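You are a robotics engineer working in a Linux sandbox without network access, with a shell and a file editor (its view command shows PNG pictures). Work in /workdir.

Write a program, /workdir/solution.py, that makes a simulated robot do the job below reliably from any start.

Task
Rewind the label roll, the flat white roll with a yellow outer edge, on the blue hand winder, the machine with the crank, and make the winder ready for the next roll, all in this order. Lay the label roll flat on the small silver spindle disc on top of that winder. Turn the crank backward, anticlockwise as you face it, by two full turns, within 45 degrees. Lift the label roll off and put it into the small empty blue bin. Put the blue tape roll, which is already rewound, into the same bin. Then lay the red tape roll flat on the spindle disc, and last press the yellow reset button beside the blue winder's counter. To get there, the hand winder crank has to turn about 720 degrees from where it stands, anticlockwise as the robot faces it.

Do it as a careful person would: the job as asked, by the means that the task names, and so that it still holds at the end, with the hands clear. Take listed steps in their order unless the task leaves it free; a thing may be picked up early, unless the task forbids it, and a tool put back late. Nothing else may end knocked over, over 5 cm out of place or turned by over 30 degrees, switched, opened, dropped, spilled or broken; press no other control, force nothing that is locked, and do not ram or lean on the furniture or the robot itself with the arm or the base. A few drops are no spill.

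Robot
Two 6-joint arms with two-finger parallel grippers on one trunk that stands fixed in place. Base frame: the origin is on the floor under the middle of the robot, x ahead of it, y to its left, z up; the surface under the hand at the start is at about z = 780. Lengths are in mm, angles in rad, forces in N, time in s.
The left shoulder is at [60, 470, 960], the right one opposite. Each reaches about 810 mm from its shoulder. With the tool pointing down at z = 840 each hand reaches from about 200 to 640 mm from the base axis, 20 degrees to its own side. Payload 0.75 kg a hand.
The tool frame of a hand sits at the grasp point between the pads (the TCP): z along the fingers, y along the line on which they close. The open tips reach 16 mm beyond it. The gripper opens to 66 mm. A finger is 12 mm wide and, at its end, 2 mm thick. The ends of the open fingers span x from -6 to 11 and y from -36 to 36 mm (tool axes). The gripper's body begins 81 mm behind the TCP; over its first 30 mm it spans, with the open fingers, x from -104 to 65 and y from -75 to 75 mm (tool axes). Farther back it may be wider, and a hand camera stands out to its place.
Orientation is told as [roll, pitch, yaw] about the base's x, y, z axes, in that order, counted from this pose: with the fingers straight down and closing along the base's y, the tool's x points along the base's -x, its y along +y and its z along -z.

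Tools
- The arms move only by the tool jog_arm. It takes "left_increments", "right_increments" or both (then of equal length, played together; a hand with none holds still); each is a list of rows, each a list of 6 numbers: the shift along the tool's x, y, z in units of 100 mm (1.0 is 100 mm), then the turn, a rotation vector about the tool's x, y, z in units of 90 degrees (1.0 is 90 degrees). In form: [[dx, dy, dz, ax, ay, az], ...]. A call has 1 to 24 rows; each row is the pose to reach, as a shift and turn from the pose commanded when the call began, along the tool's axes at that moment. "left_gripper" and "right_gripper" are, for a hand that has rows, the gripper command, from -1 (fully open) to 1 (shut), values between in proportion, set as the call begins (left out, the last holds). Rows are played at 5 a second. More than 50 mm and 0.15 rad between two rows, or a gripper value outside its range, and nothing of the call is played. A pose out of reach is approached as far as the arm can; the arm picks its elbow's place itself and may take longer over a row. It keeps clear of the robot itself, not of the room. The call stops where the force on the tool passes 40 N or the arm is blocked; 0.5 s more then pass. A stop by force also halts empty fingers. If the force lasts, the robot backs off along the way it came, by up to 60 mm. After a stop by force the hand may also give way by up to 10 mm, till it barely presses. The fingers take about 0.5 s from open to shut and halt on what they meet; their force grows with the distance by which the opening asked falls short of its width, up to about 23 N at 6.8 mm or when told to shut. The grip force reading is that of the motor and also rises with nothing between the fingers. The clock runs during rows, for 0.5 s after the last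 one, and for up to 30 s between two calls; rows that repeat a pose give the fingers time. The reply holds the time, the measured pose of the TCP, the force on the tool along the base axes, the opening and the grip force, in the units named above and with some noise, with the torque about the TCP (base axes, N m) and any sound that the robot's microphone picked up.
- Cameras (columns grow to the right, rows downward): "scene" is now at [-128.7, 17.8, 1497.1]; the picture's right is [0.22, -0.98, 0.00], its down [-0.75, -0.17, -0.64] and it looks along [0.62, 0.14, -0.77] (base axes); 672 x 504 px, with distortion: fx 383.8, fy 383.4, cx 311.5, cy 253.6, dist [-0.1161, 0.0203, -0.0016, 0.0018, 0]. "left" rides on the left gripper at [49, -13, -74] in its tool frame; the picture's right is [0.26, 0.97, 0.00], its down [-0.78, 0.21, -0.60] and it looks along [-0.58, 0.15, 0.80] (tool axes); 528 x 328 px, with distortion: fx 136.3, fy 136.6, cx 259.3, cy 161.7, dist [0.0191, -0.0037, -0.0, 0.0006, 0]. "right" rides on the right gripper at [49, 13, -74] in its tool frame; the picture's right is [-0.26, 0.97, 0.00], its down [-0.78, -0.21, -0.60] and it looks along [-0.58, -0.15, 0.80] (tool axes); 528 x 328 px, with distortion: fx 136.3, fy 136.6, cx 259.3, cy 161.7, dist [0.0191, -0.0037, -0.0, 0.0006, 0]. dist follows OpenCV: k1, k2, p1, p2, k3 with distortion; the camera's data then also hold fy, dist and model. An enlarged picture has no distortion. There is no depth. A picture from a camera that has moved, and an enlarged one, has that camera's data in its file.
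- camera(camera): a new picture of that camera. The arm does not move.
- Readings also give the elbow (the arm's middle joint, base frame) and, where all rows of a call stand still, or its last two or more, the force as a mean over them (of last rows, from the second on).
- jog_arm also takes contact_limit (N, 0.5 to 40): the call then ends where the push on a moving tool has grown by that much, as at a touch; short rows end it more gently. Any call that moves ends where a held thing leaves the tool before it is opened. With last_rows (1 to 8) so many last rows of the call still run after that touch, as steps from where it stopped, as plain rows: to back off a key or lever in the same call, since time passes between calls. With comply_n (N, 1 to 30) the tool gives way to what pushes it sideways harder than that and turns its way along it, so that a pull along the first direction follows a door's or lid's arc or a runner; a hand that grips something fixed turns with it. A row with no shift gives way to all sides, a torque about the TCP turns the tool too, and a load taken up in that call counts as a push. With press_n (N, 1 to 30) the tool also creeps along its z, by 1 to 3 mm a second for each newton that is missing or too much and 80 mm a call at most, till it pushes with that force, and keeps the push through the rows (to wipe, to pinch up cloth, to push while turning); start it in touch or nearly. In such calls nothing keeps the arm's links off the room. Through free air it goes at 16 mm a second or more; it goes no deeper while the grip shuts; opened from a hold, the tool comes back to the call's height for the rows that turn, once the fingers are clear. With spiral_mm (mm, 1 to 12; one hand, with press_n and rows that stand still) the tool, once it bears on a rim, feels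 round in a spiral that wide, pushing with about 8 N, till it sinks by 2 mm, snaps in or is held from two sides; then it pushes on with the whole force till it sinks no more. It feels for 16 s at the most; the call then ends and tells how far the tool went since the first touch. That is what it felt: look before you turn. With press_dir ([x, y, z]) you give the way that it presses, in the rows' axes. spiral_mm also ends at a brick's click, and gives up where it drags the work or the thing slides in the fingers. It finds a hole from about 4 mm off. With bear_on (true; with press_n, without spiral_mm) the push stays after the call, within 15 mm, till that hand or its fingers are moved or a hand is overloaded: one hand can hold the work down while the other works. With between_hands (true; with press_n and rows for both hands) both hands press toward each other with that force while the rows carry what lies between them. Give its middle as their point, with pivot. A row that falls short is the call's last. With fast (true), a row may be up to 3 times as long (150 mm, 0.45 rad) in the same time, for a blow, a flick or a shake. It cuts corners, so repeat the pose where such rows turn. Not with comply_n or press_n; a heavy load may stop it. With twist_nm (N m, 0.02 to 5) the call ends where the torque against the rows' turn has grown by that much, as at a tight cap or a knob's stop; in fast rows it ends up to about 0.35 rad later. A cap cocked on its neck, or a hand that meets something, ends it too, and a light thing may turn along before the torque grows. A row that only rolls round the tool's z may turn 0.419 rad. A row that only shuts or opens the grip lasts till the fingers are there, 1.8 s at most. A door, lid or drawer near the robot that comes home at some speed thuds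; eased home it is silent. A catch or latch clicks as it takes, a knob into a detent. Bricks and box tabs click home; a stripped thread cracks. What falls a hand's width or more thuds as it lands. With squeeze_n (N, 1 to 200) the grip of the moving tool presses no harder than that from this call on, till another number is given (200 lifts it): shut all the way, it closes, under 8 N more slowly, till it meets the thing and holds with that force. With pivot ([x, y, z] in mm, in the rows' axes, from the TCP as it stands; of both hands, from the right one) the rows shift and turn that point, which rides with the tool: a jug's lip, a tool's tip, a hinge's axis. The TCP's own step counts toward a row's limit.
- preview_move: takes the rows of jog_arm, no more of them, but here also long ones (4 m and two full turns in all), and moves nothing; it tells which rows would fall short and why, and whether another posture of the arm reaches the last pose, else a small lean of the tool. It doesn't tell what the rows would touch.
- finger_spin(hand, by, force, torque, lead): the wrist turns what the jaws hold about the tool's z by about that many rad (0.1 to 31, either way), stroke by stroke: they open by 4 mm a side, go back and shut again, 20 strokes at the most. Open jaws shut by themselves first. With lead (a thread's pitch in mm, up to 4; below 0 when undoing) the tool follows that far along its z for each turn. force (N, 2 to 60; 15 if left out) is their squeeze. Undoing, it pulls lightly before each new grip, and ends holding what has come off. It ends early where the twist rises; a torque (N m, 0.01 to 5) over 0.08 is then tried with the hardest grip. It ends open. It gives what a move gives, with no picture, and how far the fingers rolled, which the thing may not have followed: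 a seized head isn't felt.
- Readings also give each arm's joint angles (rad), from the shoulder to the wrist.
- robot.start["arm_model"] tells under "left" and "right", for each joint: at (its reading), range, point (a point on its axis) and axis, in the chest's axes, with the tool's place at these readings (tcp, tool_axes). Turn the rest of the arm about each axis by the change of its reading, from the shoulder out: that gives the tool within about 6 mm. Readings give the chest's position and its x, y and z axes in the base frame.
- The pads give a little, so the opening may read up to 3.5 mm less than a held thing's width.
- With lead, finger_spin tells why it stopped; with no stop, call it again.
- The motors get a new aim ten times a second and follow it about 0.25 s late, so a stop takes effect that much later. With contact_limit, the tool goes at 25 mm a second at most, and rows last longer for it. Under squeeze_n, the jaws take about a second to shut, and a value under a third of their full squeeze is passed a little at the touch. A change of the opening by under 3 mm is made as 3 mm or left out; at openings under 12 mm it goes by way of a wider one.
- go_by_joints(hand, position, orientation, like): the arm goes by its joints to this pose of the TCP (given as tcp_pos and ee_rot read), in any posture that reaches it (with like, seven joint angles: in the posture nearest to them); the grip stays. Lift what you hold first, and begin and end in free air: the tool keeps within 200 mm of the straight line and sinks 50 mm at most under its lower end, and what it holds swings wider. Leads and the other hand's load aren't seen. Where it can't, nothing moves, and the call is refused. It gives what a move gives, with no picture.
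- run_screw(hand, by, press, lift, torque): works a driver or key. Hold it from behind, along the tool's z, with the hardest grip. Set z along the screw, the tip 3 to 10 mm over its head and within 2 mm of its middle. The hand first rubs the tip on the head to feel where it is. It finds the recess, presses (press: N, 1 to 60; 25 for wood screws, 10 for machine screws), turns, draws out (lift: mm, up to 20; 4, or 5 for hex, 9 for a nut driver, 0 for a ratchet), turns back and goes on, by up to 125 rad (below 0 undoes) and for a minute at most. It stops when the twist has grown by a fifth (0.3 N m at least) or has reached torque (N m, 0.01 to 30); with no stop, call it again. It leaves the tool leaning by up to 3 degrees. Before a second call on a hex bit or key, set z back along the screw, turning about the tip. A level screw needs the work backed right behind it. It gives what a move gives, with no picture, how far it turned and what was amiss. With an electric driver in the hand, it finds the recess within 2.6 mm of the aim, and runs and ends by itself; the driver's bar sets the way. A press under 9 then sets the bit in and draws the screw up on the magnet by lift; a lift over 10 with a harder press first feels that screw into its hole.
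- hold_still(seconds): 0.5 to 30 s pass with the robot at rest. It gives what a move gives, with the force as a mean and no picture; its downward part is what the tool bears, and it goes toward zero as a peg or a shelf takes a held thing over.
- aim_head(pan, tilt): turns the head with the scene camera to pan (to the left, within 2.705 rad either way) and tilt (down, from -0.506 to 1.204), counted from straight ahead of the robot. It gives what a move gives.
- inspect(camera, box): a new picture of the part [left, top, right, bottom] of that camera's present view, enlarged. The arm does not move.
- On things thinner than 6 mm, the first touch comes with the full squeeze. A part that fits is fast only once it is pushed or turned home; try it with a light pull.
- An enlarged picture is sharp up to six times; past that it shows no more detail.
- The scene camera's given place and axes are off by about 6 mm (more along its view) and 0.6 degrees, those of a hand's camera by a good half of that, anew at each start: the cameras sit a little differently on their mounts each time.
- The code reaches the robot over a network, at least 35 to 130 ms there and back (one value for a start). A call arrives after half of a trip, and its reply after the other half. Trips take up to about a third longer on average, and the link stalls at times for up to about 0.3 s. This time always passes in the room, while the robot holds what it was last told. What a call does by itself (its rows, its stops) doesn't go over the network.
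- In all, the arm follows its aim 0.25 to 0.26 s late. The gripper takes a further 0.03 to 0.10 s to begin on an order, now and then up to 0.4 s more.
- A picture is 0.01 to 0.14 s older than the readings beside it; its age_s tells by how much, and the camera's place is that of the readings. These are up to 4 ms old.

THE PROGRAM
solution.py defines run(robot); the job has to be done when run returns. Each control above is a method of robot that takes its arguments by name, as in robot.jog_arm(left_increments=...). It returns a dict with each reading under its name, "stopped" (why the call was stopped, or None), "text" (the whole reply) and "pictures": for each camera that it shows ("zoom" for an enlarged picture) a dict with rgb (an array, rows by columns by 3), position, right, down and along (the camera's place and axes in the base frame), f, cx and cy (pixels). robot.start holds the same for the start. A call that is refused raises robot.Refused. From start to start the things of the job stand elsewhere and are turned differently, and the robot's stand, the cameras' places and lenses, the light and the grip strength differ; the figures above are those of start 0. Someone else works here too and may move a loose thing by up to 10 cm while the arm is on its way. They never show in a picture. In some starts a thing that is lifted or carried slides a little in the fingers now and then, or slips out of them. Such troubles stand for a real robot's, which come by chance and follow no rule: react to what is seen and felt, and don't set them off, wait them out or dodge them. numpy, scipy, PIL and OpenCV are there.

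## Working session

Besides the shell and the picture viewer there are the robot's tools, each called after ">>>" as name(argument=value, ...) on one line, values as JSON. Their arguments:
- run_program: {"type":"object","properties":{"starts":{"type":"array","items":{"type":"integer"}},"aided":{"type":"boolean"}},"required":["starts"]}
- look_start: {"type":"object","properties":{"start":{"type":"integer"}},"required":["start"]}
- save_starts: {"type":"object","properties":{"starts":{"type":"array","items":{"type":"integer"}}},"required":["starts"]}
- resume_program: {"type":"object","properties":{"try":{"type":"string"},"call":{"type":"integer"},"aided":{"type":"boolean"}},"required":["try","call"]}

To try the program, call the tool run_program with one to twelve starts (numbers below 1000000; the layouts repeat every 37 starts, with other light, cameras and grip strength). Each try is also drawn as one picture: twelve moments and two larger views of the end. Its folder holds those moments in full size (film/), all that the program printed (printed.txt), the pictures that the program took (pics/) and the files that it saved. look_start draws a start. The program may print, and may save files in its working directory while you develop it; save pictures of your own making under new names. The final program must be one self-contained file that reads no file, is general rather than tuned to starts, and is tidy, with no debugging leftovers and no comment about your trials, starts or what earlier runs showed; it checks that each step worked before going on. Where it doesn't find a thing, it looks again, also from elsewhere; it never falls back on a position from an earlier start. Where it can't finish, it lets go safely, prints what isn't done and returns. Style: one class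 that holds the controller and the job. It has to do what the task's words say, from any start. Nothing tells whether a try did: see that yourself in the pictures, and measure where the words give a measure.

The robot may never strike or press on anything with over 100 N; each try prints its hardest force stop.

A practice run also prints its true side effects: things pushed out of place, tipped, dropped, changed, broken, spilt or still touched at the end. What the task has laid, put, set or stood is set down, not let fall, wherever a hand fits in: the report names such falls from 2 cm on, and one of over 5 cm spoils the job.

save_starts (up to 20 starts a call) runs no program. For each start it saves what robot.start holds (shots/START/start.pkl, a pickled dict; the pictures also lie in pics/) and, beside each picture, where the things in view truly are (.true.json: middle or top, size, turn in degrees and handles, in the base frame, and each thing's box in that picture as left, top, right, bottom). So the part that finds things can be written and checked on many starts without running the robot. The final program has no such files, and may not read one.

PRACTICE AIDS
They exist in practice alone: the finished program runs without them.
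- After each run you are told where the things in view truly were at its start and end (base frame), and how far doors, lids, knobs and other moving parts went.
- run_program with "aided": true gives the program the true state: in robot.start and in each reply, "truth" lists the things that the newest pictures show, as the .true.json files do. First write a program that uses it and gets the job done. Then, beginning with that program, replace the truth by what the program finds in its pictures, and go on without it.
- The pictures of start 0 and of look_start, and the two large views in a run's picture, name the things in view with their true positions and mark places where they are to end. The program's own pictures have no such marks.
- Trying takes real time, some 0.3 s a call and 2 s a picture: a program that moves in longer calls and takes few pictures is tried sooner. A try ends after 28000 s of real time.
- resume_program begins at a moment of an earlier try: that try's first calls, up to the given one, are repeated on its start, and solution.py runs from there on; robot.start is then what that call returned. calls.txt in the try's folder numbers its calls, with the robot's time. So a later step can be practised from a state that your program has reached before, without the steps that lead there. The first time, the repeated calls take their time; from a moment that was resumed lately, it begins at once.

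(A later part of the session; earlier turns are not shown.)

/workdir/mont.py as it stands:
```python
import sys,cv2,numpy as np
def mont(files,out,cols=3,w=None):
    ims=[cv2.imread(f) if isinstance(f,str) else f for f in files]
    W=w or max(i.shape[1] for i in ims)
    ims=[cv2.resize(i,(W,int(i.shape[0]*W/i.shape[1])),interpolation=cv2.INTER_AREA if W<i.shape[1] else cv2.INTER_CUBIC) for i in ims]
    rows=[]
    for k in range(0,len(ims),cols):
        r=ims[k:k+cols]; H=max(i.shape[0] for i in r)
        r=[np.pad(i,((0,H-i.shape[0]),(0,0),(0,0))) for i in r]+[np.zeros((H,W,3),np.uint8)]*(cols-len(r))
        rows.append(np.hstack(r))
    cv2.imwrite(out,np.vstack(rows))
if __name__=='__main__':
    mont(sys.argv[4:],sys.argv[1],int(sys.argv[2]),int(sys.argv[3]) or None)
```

View /workdir/v/a.png

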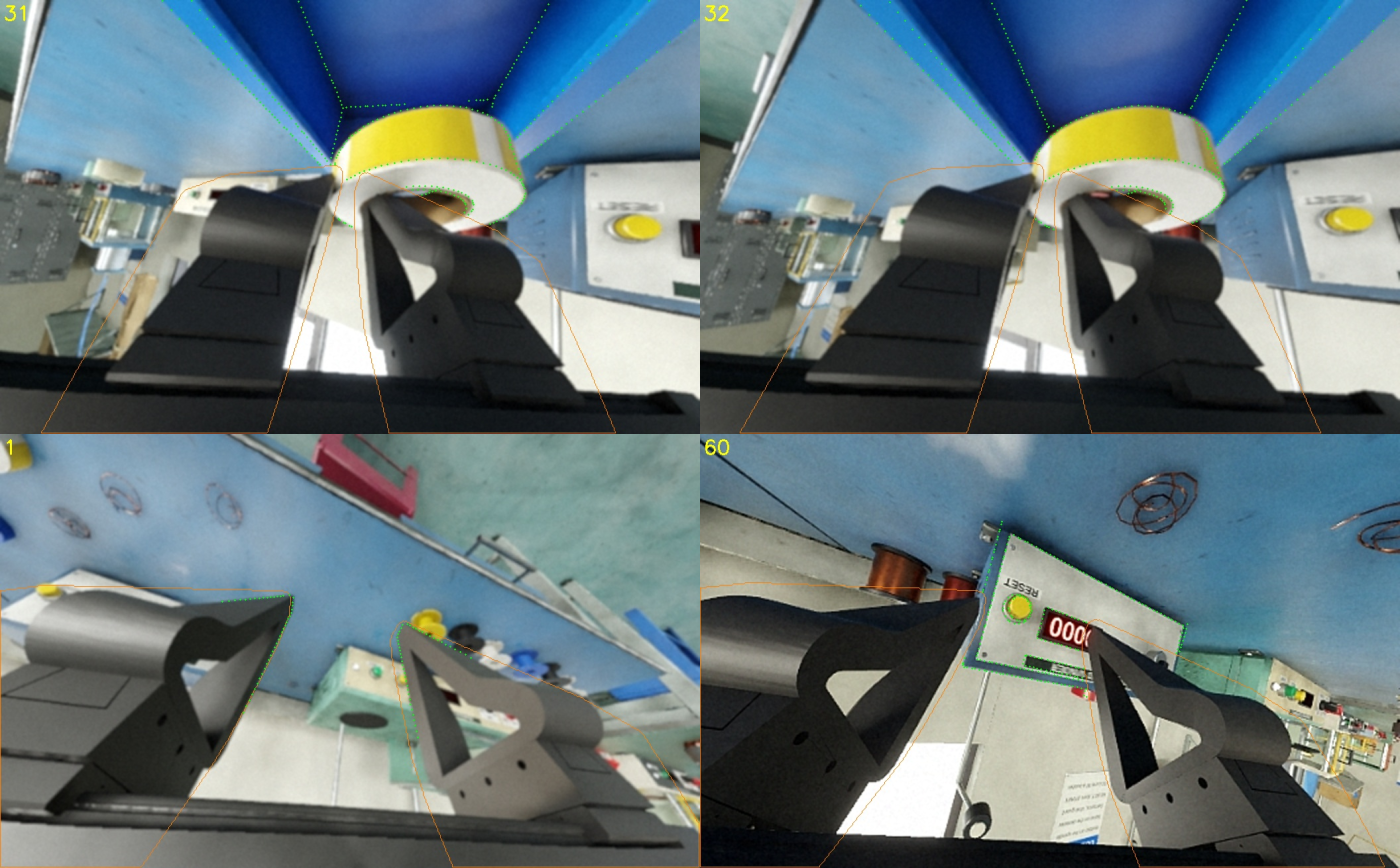

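```bash
cd /workdir; ls; wc -l job.py; sed -n 1,420p job.py
```

```text
__pycache__
data.py
dbg.py
dev.py
ed.py
fit0.py
fr.py
fr2.py
job.py
last.py
meas.py
meas2.py
mont.py
off.py
pics
runs
shots
solution.py
start0
summ.py
t1.py
t2.py
t3.py
t4.py
t5.py
tab.py
v
1283 job.py
"""Rewind the label roll on the hand winder and make the winder ready for the next roll.

Things are found by fitting 3D edge and colour models to the scene camera's pictures. The same
models, seen by a hand's camera, tell where that hand truly is. Lengths are in mm, angles in rad.
"""
from collections import namedtuple
from functools import partial

import cv2
import numpy as np
from scipy.spatial.transform import Rotation

Pose = namedtuple("Pose", "p R")
Solid = namedtuple("Solid", "p R half bore")  # a box, or with a bore a tube along its z
Model = namedtuple("Model", "edges probes")  # rows of (point, tangent) and of (point, colour)
Roll = namedtuple("Roll", "radius core hole height colour depth")  # depth: of the fingertips
Load = namedtuple("Load", "hand name grip")  # grip: the tool's pose in the roll's frame

X, Y, Z = np.eye(3)
DEG = np.pi / 180
TABLE = 780.0
STEP = 2.5  # between the points of a model's edge
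BLUE, RED, YELLOW, BROWN, PALE, DARK = range(6)

# The arms.
HANDS = ("left", "right")
FINGERS_DOWN = np.diag([-1.0, 1.0, -1.0])
UPPER_ARM, FOREARM, WRIST, ELBOW_OFFSET = 305.9, 300.0, 199.7, 0.1974
REACH = 598.0  # of the wrist, from the shoulder
SAG = np.array([0.0, -21.8, -7.3, 0.0, -2.0, 0.0]) / 1000  # aim less reading, at each joint
FRICTION = np.array([3.2, 18.8, 8.0, 3.4, 5.0, 3.0]) / 1000  # half of each joint's dead band
FULL_GAP = 66.0
TIP = np.array([8.4, 0.0, 16.3])  # the fingertips' lowest corner when the tool tilts forward
# Rows of z, least and greatest x, least and greatest y; y counts outward from the pad.
FINGER = np.array([(-81, -22, 16, 10, 28), (-48, -23, 28, 5, 31), (-22, -14, 17, 2, 17),
                   (0, -6.5, 12, 0, 8), (16.3, -1.5, 8.4, 0, 2)])
FINGER_EDGES = (((16.6, 16.9, -22), (8.4, 1.5, 16.3)),
                ((8.4, 0, 16.3), (-1.2, 0, 16.3), (-20, 4.5, -40)))
HAND_BOXES = (((-38, 20), np.arange(-75, 76, 15), (-81, -111)),  # finger rail
              ((32, 44, 54, 65), (-24, -8, 8, 24), (-72, -92)),  # hand camera
              ((-55, -70, -88, -106), (-22, 0, 22), (-81, -125)),  # camera bracket
              ((-28, 28), (-30, 30), (-130, -155, -180, -205, -230)))  # wrist

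ROLLS = {"label roll": Roll(47.6, 30.0, 27.0, 26.0, YELLOW, 17.0),
         "blue tape roll": Roll(39.6, 25.0, 21.8, 19.0, BLUE, 13.5),
         "red tape roll": Roll(39.6, 25.0, 21.8, 19.0, RED, 13.5)}

# The winder, counted from the table under the crank's hub; x leads into the machine.
HUB = np.array([0.0, 0.0, 85.0])
CRANK_RADIUS, HANDLE_RADIUS, HANDLE_END, HANDLE_ROOT = 55.0, 9.2, -95.0, -30.0
ARM_PLACE, ARM_RADIUS = -23.5, 6.3
DISC, DISC_RADIUS, PIN_HEIGHT = np.array([111.0, 0.0, 164.0]), 35.0, 28.0
BUTTON, BUTTON_RADIUS, BUTTON_TRAVEL = np.array([-19.0, -225.0, 80.0]), 11.5, 6.0
HOUSING = ((1, 216), (-260, 80), (0, 150))
BENCH = ((-300, 330), (-700, 250))
KEEP_OUT = (((85, 200), (-215, -145), (360, 430)),  # pulley
            ((175, 197), (-211, -189), (150, 430)),  # its post
            ((195, 340), (-500, -280), (0, 100)),  # wire spools
            ((-65, 340), (240, 800), (0, 280)),  # the machine to the left
            ((-25, 340), (-1200, -730), (0, 260)),  # the machine to the right
            ((0, 140), (-740, -630), (0, 45)))  # its tray

# The bin, counted from the table under its middle; x leads to its low front.
BIN_FLOOR, BIN_HEIGHT = 5.0, 70.0

# Planning.
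GRIPS = [(hand, tilt * DEG, side) for hand in HANDS for tilt in (2, 12, 22, 30, 38, 46) for side in (1, -1)]
YAWS = np.arange(0, 360, 10) * DEG
HOVER = 50.0  # above a grip, from where the hand looks and goes straight down
RELAY_COST, TOO_COSTLY = 6.0, 200.0
CRANK_TILT, CRANK_GRIP, CRANK_GAP, CRANK_BACK = 27 * DEG, -76.0, 46.0, 35.0


class Retry(Exception):
    """A step went wrong and can be tried again after a new look."""


class GiveUp(Exception):
    """The job cannot be finished."""


# ---------------------------------------------------------------------------------- geometry

def unit(v):
    return v / np.maximum(np.linalg.norm(v, axis=-1, keepdims=True), 1e-9)


def turn(vector):
    return Rotation.from_rotvec(vector).as_matrix()


def turn_of(R):
    return Rotation.from_matrix(R).as_rotvec()


def about(axis, angle):
    return turn(np.multiply.outer(angle, axis))


def align(a, b):
    """The least turn that takes the direction a to b."""
    return turn(unit(np.cross(a, b)) * np.arccos(np.clip(a @ b, -1, 1)))


def tool_axes(yaw, tilt):
    """Fingers closing level, and tilted forward from straight down in the direction yaw."""
    return about(Z, yaw) @ about(Y, -tilt) @ FINGERS_DOWN


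def to_base(frame, points):
    return points @ frame.R.T + frame.p


def to_local(frame, points):
    return (points - frame.p) @ frame.R


def compose(a, b):
    """The pose b, given in the frame a (or in many), in a's own outer frame."""
    return Pose(a.p + a.R @ b.p, a.R @ b.R)


def inverse(a):
    return Pose(-a.p @ a.R, a.R.T)


def raised(pose, height):
    return Pose(pose.p + height * Z, pose.R)


def lean_of(pose):
    return np.arccos(min(abs(pose.R[2, 2]), 1.0))


def spread(poses, points):
    """The points as they lie in each of many poses."""
    return points @ np.swapaxes(poses.R, -1, -2) + poses.p[..., None, :]


def excess(value, limit, scale):
    return (np.maximum(value - limit, 0) / scale) ** 2


def grid(*axes):
    return np.stack(np.meshgrid(*axes, indexing="ij"), -1).reshape(-1, len(axes)).astype(float)


def box(frame, xs, ys, zs):
    low, high = np.sort([xs, ys, zs], axis=1).T
    return Solid(to_base(frame, (low + high) / 2), frame.R, (high - low) / 2, None)


def tube(a, b, radius, bore=0.0):
    half = np.array([radius, radius, np.linalg.norm(b - a) / 2])
    return Solid((a + b) / 2, align(Z, unit(b - a)), half, bore)


def clearance(points, solids, cap=40.0):
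    """The signed distance from each point to the nearest solid, up to cap."""
    flat = points.reshape(-1, 3)
    nearest = np.full(len(flat), cap)
    low, high = flat.min(0, initial=np.inf), flat.max(0, initial=-np.inf)
    for solid in solids:
        extent = np.abs(solid.R) @ solid.half + cap
        if (solid.p - extent > high).any() or (solid.p + extent < low).any():
            continue
        near = np.flatnonzero((np.abs(flat - solid.p) < extent).all(1))
        q = np.abs(to_local(solid, flat[near]))
        if solid.bore is None:
            q = q - solid.half
        else:
            r = np.hypot(q[:, 0], q[:, 1])
            radial = np.maximum(r - solid.half[0], solid.bore - r) if solid.bore else r - solid.half[0]
            q = np.stack([radial, q[:, 2] - solid.half[2]], 1)
        distance = np.linalg.norm(np.maximum(q, 0), axis=1) + np.minimum(q.max(1), 0)
        nearest[near] = np.minimum(nearest[near], distance)
    return nearest.reshape(points.shape[:-1])


# ------------------------------------------------------------------------------------ models

def circle(centre, radius, count=None, axis=Z):
    count = count or round(2 * np.pi * radius / STEP)
    a = (np.arange(count) + 0.5) * 2 * np.pi / count
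    R = align(Z, axis)
    out, along = np.c_[np.cos(a), np.sin(a), 0 * a], np.c_[-np.sin(a), np.cos(a), 0 * a]
    return np.hstack([centre + radius * out @ R.T, along @ R.T])


def polyline(corners):
    corners, rows = np.array(corners, float), []
    for a, b in zip(corners, corners[1:]):
        count = max(1, round(np.linalg.norm(b - a) / STEP))
        points = a + np.outer((np.arange(count) + 0.5) / count, b - a)
        rows.append(np.hstack([points, np.tile(unit(b - a), (count, 1))]))
    return np.vstack(rows)


def panel(x, ys, zs):
    return polyline([(x, ys[i], zs[j]) for i, j in ((0, 0), (1, 0), (1, 1), (0, 1), (0, 0))])


def flanks(a, b, radius_a, radius_b, eye):
    """The two outlines of a cylinder or cone from a to b, as seen from eye."""
    axis = unit(b - a)
    view = eye - a - axis * ((eye - a) @ axis)
    cos = min(radius_a / max(np.linalg.norm(view), 1e-6), 0.9)
    outs = [cos * unit(view) + s * np.sqrt(1 - cos ** 2) * unit(np.cross(axis, view)) for s in (1, -1)]
    return np.vstack([polyline([a + radius_a * out, b + radius_b * out]) for out in outs])


def painted(points, colour):
    return np.c_[points[:, :3], np.full(len(points), colour)]


def roll_solid(roll, pose):
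    return Solid(pose.p, pose.R, np.array([roll.radius, roll.radius, roll.height / 2]), roll.hole)


def roll_model(roll, eye):
    top = Z * roll.height / 2 * (1 if eye[2] >= 0 else -1)
    edges = [circle(top, roll.radius), circle(top, roll.core), circle(top, roll.hole),
             circle(-top, roll.radius), circle(-top, roll.hole),
             flanks(-top, top, roll.radius, roll.radius, eye)]
    face = PALE if roll.colour == YELLOW else roll.colour
    probes = [painted(circle(0.2 * top, roll.radius, 40), roll.colour),
              painted(circle(0.4 * top, roll.hole, 28), BROWN),
              painted(circle(top, (roll.radius + roll.core) / 2, 6), face)]
    return Model(np.vstack(edges), np.vstack(probes))


def bin_solids(pose):
    solids = [box(pose, (-100, -96), (-69, 69), (0, BIN_HEIGHT))]
    for s in (1, -1):
        solids += [box(pose, (-100, 76), (64 * s, 69 * s), (0, 62)),
                   box(pose, (76, 99), (64 * s, 69 * s), (20, 47)),
                   box(pose, (-100, 68), (61 * s, 73 * s), (64, BIN_HEIGHT))]
    front = Pose(to_base(pose, np.array([77.0, 0, BIN_FLOOR])), pose.R @ about(Y, 0.48))
    return solids + [box(front, (0, 4), (-69, 69), (0, 41))]


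def bin_model():
    edges = [polyline([(x, -y, z), (x, y, z)]) for x, y, z in (
        (-100, 73, 70), (-96, 61, 70), (100, 70, 40), (95, 64, 40), (-96, 64, 5), (77, 64, 5))]
    probes = [grid([-98], np.arange(-50, 51, 20), [25, 50]), grid([88], np.arange(-50, 51, 20), [22])]
    for s in (1, -1):
        lines = ([(-100, 73, 70), (68, 73, 70), (68, 61, 70), (-96, 61, 70)],
                 [(68, 68, 66), (100, 68, 40), (79, 69, 0), (-100, 69, 0), (-100, 69, 64)],
                 [(95, 64, 40), (77, 64, 5), (-96, 64, 5), (-96, 64, 62)])
        edges += [polyline(np.array(line) * [1, s, 1]) for line in lines]
        probes.append(grid(np.arange(-80, 61, 20), [66 * s], [25, 48]))
    return Model(np.vstack(edges), painted(np.vstack(probes), BLUE))


def handle_place(angle):
    """The crank handle's axis; the angle counts anticlockwise from the top."""
    return HUB + CRANK_RADIUS * np.array([0, np.sin(angle), np.cos(angle)])


def crank_tubes(angle):
    handle = handle_place(angle)
    return ((handle + HANDLE_END * X, handle + HANDLE_ROOT * X, HANDLE_RADIUS),
            (HUB + ARM_PLACE * X, handle + ARM_PLACE * X, ARM_RADIUS))


def crank_model(angle, eye):
    tubes = crank_tubes(angle)
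    edges = [circle(tubes[0][0], HANDLE_RADIUS, axis=X)] + [flanks(a, b, r, r, eye) for a, b, r in tubes]
    return Model(np.vstack(edges), painted(circle(tubes[0][0], HANDLE_RADIUS / 2, 8, X), DARK))


def winder_model(eye):
    (front, back), (right, left), (_, top) = HOUSING
    edges = [panel(0, (-250, 70), (10, 140)), panel(0, (-200, 20), (124, 136)),
             panel(-4, (-194, -106), (66, 102)), circle(HUB - 14 * X, 13.5, axis=X),
             circle(BUTTON, BUTTON_RADIUS, axis=X), circle(BUTTON + 11 * X, 14.5, axis=X),
             flanks(BUTTON, BUTTON + 11 * X, BUTTON_RADIUS, BUTTON_RADIUS, eye),
             polyline([(front, left, 0), (front, left, top), (back, left, top), (back, right, top),
                       (front, right, top), (front, right, 0)]),
             polyline([(front, left, top), (front, right, top)]),
             circle(DISC, DISC_RADIUS), circle(DISC - 12 * Z, DISC_RADIUS),
             flanks(DISC, DISC + PIN_HEIGHT * Z, 5.8, 3.0, eye), circle(np.array([107.0, -170, top + 3]), 70)]
    probes = [painted(grid([-4], np.arange(-180, -119, 12), [74, 95]), RED),
              painted(circle(BUTTON, 5, 8, X), YELLOW), painted(circle(DISC, 20, 8), PALE),
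              painted(grid([0], [-80, -50, 45], [30, 70, 110]), PALE)]
    return Model(np.vstack(edges), np.vstack(probes))


def placed(model, pose):
    edges, probes = model
    return Model(np.hstack([to_base(pose, edges[:, :3]), edges[:, 3:] @ pose.R.T]),
                 np.c_[to_base(pose, probes[:, :3]), probes[:, 3]])


def joined(*models):
    return Model(*(np.vstack(parts) for parts in zip(*models)))


def finger_points(gap):
    """Points along the edges of each of the two fingers."""
    zs = np.linspace(FINGER[0, 0], FINGER[-1, 0], 11)
    sections = np.stack([np.interp(zs, FINGER[:, 0], column) for column in FINGER.T], 1)
    points = np.vstack([sections[:, [i, j, 0]] for i in (1, 2) for j in (3, 4)])
    return np.stack([(points + Y * gap / 2) * [1, s, 1] for s in (1, -1)])


def finger_model(gap):
    edges = np.vstack([polyline(np.array(line) + Y * gap / 2) for line in FINGER_EDGES])
    return Model(np.vstack([edges, edges * [1, -1, 1, 1, -1, 1]]), np.zeros((0, 4)))


def hand_points(gap):
    return np.vstack([*finger_points(gap), *(grid(*axes) for axes in HAND_BOXES)])


def wall_grip(roll, tilt, side):
    """The tool's pose in a roll's frame, with one finger in the hole and one outside."""
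    R = tool_axes(0.0, tilt)
    return Pose(np.array([0, side * ((roll.radius + roll.hole) / 2 - 1),
                          roll.height / 2 - roll.depth - (R @ TIP)[2]]), R)


def open_gap(roll):
    return roll.radius - roll.hole + 18


# ------------------------------------------------------------------------------------ the job

class WinderJob:
    """The controller of both arms, their sight and planning, and the steps of the job."""

    def __init__(self, robot):
        self.robot = robot
        self.reply = robot.start
        self.random = np.random.default_rng(0)
        chest = np.array(robot.start["chest position"])
        self.shoulder = {h: chest + robot.start["arm_model"][h]["point"][1] for h in HANDS}
        self.aim = {h: self.reading(h) for h in HANDS}  # the commanded pose
        self.trim = {h: np.zeros(6) for h in HANDS}  # learnt part of the joints' sag
        self.shift = {h: np.zeros(3) for h in HANDS}  # true place less the read one
        self.twist = {h: np.eye(3) for h in HANDS}  # true axes in the read ones
        self.mount = {h: Pose(np.zeros(3), np.eye(3)) for h in HANDS}  # error of a camera's place
        self.load = None
        self.overview = self.winder = self.bin = None
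        self.crank = 0.0  # anticlockwise from the top, with its full turns
        self.rolls = {}
        self.litter = []

    # -------------------------------------------------------------------------------- motion

    def reading(self, hand):
        R = Rotation.from_euler("xyz", self.reply[hand + "_ee_rot"]).as_matrix() @ FINGERS_DOWN
        return Pose(np.array(self.reply[hand + "_tcp_pos"], float), R)

    def pose(self, hand):
        """Where the tool truly is, as far as its camera has shown."""
        p, R = self.reading(hand)
        return Pose(p + self.shift[hand], R @ self.twist[hand])

    def as_read(self, hand, pose):
        return Pose(pose.p - self.shift[hand], pose.R @ self.twist[hand].T)

    def gap(self, hand):
        return self.reply[hand + "_opening"]

    def joints(self, hand, pose):
        """The joint angles, elbow up, of one pose or many, and the wrist's reach."""
        w = pose.p - WRIST * pose.R[..., 2] - self.shoulder[hand]
        reach = np.linalg.norm(w, axis=-1)
        d = np.clip(reach, 100, UPPER_ARM + FOREARM - 0.5)
        waist = np.arctan2(w[..., 1], w[..., 0])
        lift = np.arccos((UPPER_ARM ** 2 + d ** 2 - FOREARM ** 2) / (2 * UPPER_ARM * d))
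        shoulder = np.arccos(w[..., 2] / reach) - lift - ELBOW_OFFSET
        bend = np.arccos((d ** 2 - UPPER_ARM ** 2 - FOREARM ** 2) / (2 * UPPER_ARM * FOREARM))
        elbow = bend + ELBOW_OFFSET
        M = np.swapaxes(about(Z, waist) @ about(Y, shoulder + elbow), -1, -2) @ pose.R
        wrist = [np.arctan2(M[..., 1, 2], M[..., 0, 2]), np.arccos(np.clip(M[..., 2, 2], -1, 1)),
                 np.arctan2(M[..., 2, 1], -M[..., 2, 0])]
        return np.stack([waist, shoulder, elbow, *wrist], -1), reach

    def forward(self, hand, q):
        q = np.moveaxis(q, -1, 0)
        upper = about(Z, q[0]) @ about(Y, q[1] + ELBOW_OFFSET)
        fore = about(Z, q[0]) @ about(Y, q[1] + q[2])
        R = fore @ about(Z, q[3]) @ about(Y, q[4]) @ about(Z, q[5])
        p = UPPER_ARM * upper[..., 2] + FOREARM * fore[..., 2] + WRIST * R[..., 2]
        return Pose(self.shoulder[hand] + p, R)

    def joints_now(self, hand):
        return self.joints(hand, self.reading(hand))[0]

    def joints_for(self, hand, pose):
        return self.joints(hand, self.as_read(hand, pose))[0]

    def row_counts(self, hand, path, step):
        """How many rows each leg of a joint path needs at step mm a row."""
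        p, R = self.forward(hand, path)
        turns = np.linalg.norm(turn_of(np.swapaxes(R[:-1], 1, 2) @ R[1:]), axis=1)
        turns = np.maximum(turns, np.abs(np.diff(path, axis=0)).max(1) / 1.3)
        return np.maximum(np.linalg.norm(np.diff(p, axis=0), axis=1) / step,
                          turns / min(0.11, step / 130))

    def jog(self, hand, rows, **options):
        self.reply = self.robot.jog_arm(**{hand + "_increments": np.asarray(rows).tolist()}, **options)
        if self.reply["stopped"]:
            self.aim[hand], self.trim[hand] = self.reading(hand), np.zeros(6)
            raise Retry(self.reply["stopped"])

    def follow(self, hand, path, step, free=True):
        """Runs a joint path, aiming each joint ahead by its sag and its friction."""
        now = self.joints_now(hand)
        path = np.vstack([now, path])
        along = np.r_[0, np.cumsum(self.row_counts(hand, path, step) + 1e-6)]
        marks = np.linspace(0, along[-1], int(np.ceil(along[-1])) + 1)
        path = np.stack([np.interp(marks, along, column) for column in path.T], 1)
        aims = [self.joints(hand, self.aim[hand])[0]]
        bias = SAG + self.trim[hand]
        slack = np.clip((aims[0] - now - bias) / FRICTION, -1, 1)
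        for before, q in zip(path, path[1:]):
            slack = np.clip(slack + (q - before) / 0.001, -1, 1)
```

```bash
cd /workdir; cat dbg.py; cat summ.py; cat off.py; cat ed.py
```

```text
"""dev wrapper: logs to log.txt, overlays to ov/, raw shots to shots.pkl"""
import os,sys,time,pickle,traceback,json
import numpy as np,cv2
import job
from job import *
np.set_printoptions(precision=1,suppress=True,linewidth=220)
def f(a,n=1): return '['+' '.join(f'{v:.{n}f}' for v in np.ravel(a))+']'
class Spy:
    def __init__(s,r,o): s._r=r; s._o=o; s.start=r.start; s.Refused=r.Refused; s.n=0; s.truth={}
    def __getattr__(s,k):
        fn=getattr(s._r,k)
        def g(**kw):
            s.n+=1; r=fn(**kw)
            for t in r.get('truth') or []:
                if t['name'].startswith('hand winder') and 'now' in t: s.truth[t['name']]=t['now']
            s.last=r; return r
        return g
class Dbg(WinderJob):
    def __init__(s,robot):
        s.out=open('log.txt','w'); s.k=0; os.makedirs('ov',exist_ok=True); os.makedirs('raw',exist_ok=True); s.t0=time.process_time(); s.ov=None; s.depth=0
        super().__init__(Spy(robot,s))
    def log(s,*a): print(f"c{s.robot.n} t{s.reply.get('t',0):.0f}",' '*s.depth,*a,file=s.out,flush=True)
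    def flush(s):
        if s.ov is not None: cv2.imwrite(f'ov/{s.k:03d}.jpg',s.ov)
    def picture(s,camera,region=None):
        s.flush(); sh=super().picture(camera,region); s.k+=1; sh['k']=s.k; sh['cam']=camera
        s.ov=cv2.resize(sh['rgb'][...,::-1],None,fx=2,fy=2,interpolation=cv2.INTER_CUBIC)
        if camera in HANDS:
            cs,_=cv2.findContours((sh['mask']<.5).astype(np.uint8),cv2.RETR_LIST,cv2.CHAIN_APPROX_SIMPLE); cv2.drawContours(s.ov,[c*2 for c in cs],-1,(0,128,255),1)
        cv2.putText(s.ov,str(s.k),(5,30),0,1,(0,255,255),2)
        st={k:getattr(s,k) for k in('reply','aim','shift','twist','mount','load','winder','bin','crank','rolls','litter','shoulder')}
        st['reply']={k:v for k,v in st['reply'].items() if k not in('pictures','text')}
        raw={k:v for k,v in sh.items() if k not in('rgb','tone','edges','colours','mask')}
        raw['png']=cv2.imencode('.png',sh['rgb'])[1]; raw['mask']=cv2.imencode('.png',sh['mask'].astype(np.uint8))[1]
        pickle.dump((raw,st,s.robot.last.get('truth')),open(f'raw/{s.k:03d}.pkl','wb'))
        return sh
    def locate(s,shot,build,pose,doubt,others=(),**k):
        p,sc=super().locate(shot,build,pose,doubt,others,**k)
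        s.fits=getattr(s,'fits',[])+[(p,sc,shot,build,others)]
        return p,sc
    def correct(s,h,seen,known):
        a=s.pose(h); super().correct(h,seen,known); b=s.pose(h)
        s.log('corr',h[0],f(b.p-a.p),f(turn_of(b.R@a.R.T)/DEG),'shift',f(s.shift[h]),'tw',f(turn_of(s.twist[h])/DEG))
    def move(s,h,goal,step=15.,within=None,free=True):
        n=s.robot.n; super().move(h,goal,step,within,free); p=s.pose(h)
        s.log('move',h[0],f(goal.p,0),'err',f(p.p-goal.p),f'{np.linalg.norm(turn_of(p.R@goal.R.T))/DEG:.1f}d','n',s.robot.n-n,'F',f(s.reply[h+'_ft_force'],0))
    def travel(s,h,goal):
        super().travel(h,goal); p=s.pose(h); q,r=s.joints(h,s.reading(h))
        s.log('travel',h[0],f(goal.p,0),'err',f(p.p-goal.p),f'tilt {np.arccos(-goal.R[2,2])/DEG:.0f} q',f(q,2),f'r{r:.0f} trim',f(s.trim[h]*1000,0))
    def set_gap(s,h,g):
        super().set_gap(h,g); s.log('gap',h[0],f'{g:.0f} ->',s.gap(h))
    def look(s,h):
        if not s.holds(h): return super().look(h)
        a=s.load.grip; s.fits=[]; r=super().look(h); b=s.load.grip
        s.drawbest(); s.fits=[x for x in s.fits]; d=compose(a,inverse(b)); s.log('load #%d'%s.k,f(s.fits[-1][1],2),'d',f(d.p),f(turn_of(d.R)/DEG),'grip',f(b.p),'gap',s.gap(s.load.hand)); s.fits=[]; return r
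    def draw(s,shot,build,p,others=(),col=(0,255,0)):
        m,so=build(p,shot['frame'].p); m=s.visible(shot,m,[*so,*others])
        for q in s.project(shot,m.edges[:,:3]): cv2.circle(s.ov,tuple(((q+.5)*2).astype(int)),1,col,-1)
    def drawbest(s):
        if s.fits:
            p,sc,shot,build,others=max(s.fits,key=lambda x:x[1][0] if x[2]['cam']!='scene' and len(s.fits)!=3 else x[1].prod())
            if shot['k']==s.k: s.draw(shot,build,p,others,(0,255,0) if sc[0]>.45 else (255,0,255))
    def find_litter(s,shot):
        L=super().find_litter(shot)
        for t in L:
            for q in s.project(shot,circle(t.p,26,16)[:,:3]): cv2.circle(s.ov,tuple(((q+.5)*2).astype(int)),2,(0,0,255),-1)
        return L
def wrap(name,post=None,pre=None):
    def g(s,*a,**k):
        if pre: s.log(name,pre(s,*a))
        s.fits=[]; s.depth+=bool(pre)
        try: r=getattr(super(Dbg,s),name)(*a,**k)
        except Exception as e:
            s.drawbest(); s.log(name,'#%d'%s.k,'EXC',repr(e)[:160],[f(x[1],2) for x in s.fits[-6:]]); raise
        finally: s.depth-=bool(pre)
        if post: s.drawbest(); s.log(name,'#%d'%s.k,post(s,r,*a))
        return r
    setattr(Dbg,name,g)
P=lambda p:'None' if p is None else f(p.p,0)+f(turn_of(p.R)/DEG,0)
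best=lambda s:[f(x[1],2) for x in sorted(s.fits,key=lambda x:-x[1].prod())[:3]]
wrap('find_roll',lambda s,r,sh,n,*a:f'{n} {P(r)} {best(s)}')
wrap('find_bin',lambda s,r,*a:f'{P(r)} {best(s)}')
wrap('find_winder',lambda s,r,*a:f'{P(r)} {f(s.fits[-1][1],2)}')
cr=lambda s,r,*a:f'{s.crank/DEG:.0f} truth {s.robot.truth.get("hand winder crank")} {f([x[1][0] for x in s.fits],2)}'
wrap('look_at_crank',cr); wrap('sight_crank',cr)
wrap('sight_well',lambda s,r,*a:f([x[1][0] for x in s.fits],2))
wrap('calibrate_camera',lambda s,r,h:f'{f(s.mount[h].p)} {f(s.fits[-1][1],2)}')
wrap('push',lambda s,r,*a:f'got {r:.1f} of {a[3]:.0f}')
wrap('destinations',lambda s,r,*a:' '.join(f'{k}{f(p.p[:2],0)}{af:.0f}+{c[:len(c)//2].min():.0f}/{c[len(c)//2:].min():.0f}' for k,p,af,c in r))
for n in('bring','pick','put','wind','press_reset','withdraw'): wrap(n,pre=lambda s,*a:' '.join(x for x in a if isinstance(x,str)))
def run(robot,fn=None):
    j=Dbg(robot)
    try: (fn or Dbg.run)(j)
    except Exception:
        j.log(traceback.format_exc()); print(traceback.format_exc()[-500:])
    j.flush(); j.log('end cpu',time.process_time()-j.t0)
import sys,glob,re
for d in sorted(glob.glob(f'/workdir/runs/{sys.argv[1]}_*'),key=lambda d:int(d.split('start')[1])):
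    L=open(d+'/log.txt').read().split('\n'); o=[]
    for l in L:
        w=l.split()
        if len(w)<3: continue
        if 'EXC' in l:
            m=l[l.index('EXC')+4:][:70]
            if not o or m not in o[-1]: o.append(f'\n   !{w[0]} {w[2]} {w[3]} {m}\n  ')
        elif w[2]=='pick': o.append(w[3][0].upper())
        elif w[2]=='push': o.append(f'{w[5]}/{w[7]}')
        elif w[2]=='sight_crank' and w[6]!='None': o.append(f'{float(w[4])+float(w[6]):+.0f}')
        elif w[2]=='end': o.append(f'{w[1]} cpu{float(w[4]):.0f}')
    print(d.split('/')[-1],' '.join(o))
import pickle,glob,cv2,numpy as np
import job
from job import *
from mont import mont
np.set_printoptions(precision=2,suppress=True,linewidth=200)
class Rb:
    Refused=RuntimeError
def get(run,k):
    d=glob.glob(f'/workdir/runs/{run}*')[0] if not run.startswith('/') else run
    raw,st,truth=pickle.load(open(f'{d}/raw/{k:03d}.pkl','rb'))
    j=WinderJob.__new__(WinderJob); j.__dict__.update(st); j.random=np.random.default_rng(0); j.robot=Rb(); j.trim={h:np.zeros(6) for h in HANDS}
    sh=dict(raw); sh['rgb']=cv2.imdecode(raw['png'],1); sh['mask']=np.ones(sh['rgb'].shape[:2],np.float32); j.add_maps(sh)
    if sh['cam'] in HANDS:
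        for fg in finger_points(j.gap(sh['cam'])): j.blank(sh,to_base(j.pose(sh['cam']),fg))
    j.picture=lambda *a,**k:dict(sh); j.zoom=lambda *a:dict(sh)
    return j,sh,truth
def draw(j,sh,pts,K=2,box=None,gamma=.7,col=(0,255,0),im=None):
    if im is None:
        im=cv2.resize(sh['rgb'][...,::-1],None,fx=K,fy=K,interpolation=cv2.INTER_CUBIC); im=(255*(im/255.)**gamma).astype(np.uint8)
    for q in j.project(sh,pts[:,:3]): cv2.circle(im,tuple(((q+.5)*K).astype(int)),1,col,-1)
    return im if box is None else im[box[1]*K:box[3]*K,box[0]*K:box[2]*K]
class Ed:
    def __init__(s,f='job.py'): s.f=f; s.s=open(f).read()
    def rep(s,a,b):
        assert s.s.count(a)==1,(s.s.count(a),a)
        s.s=s.s.replace(a,b)
    def cut(s,a,b,new):
        assert s.s.count(a)==1,(s.s.count(a),a)
        i=s.s.index(a); j=s.s.index(b,i+1); s.s=s.s[:i]+new+s.s[j:]
    def save(s): compile(s.s,s.f,'exec'); open(s.f,'w').write(s.s)
```

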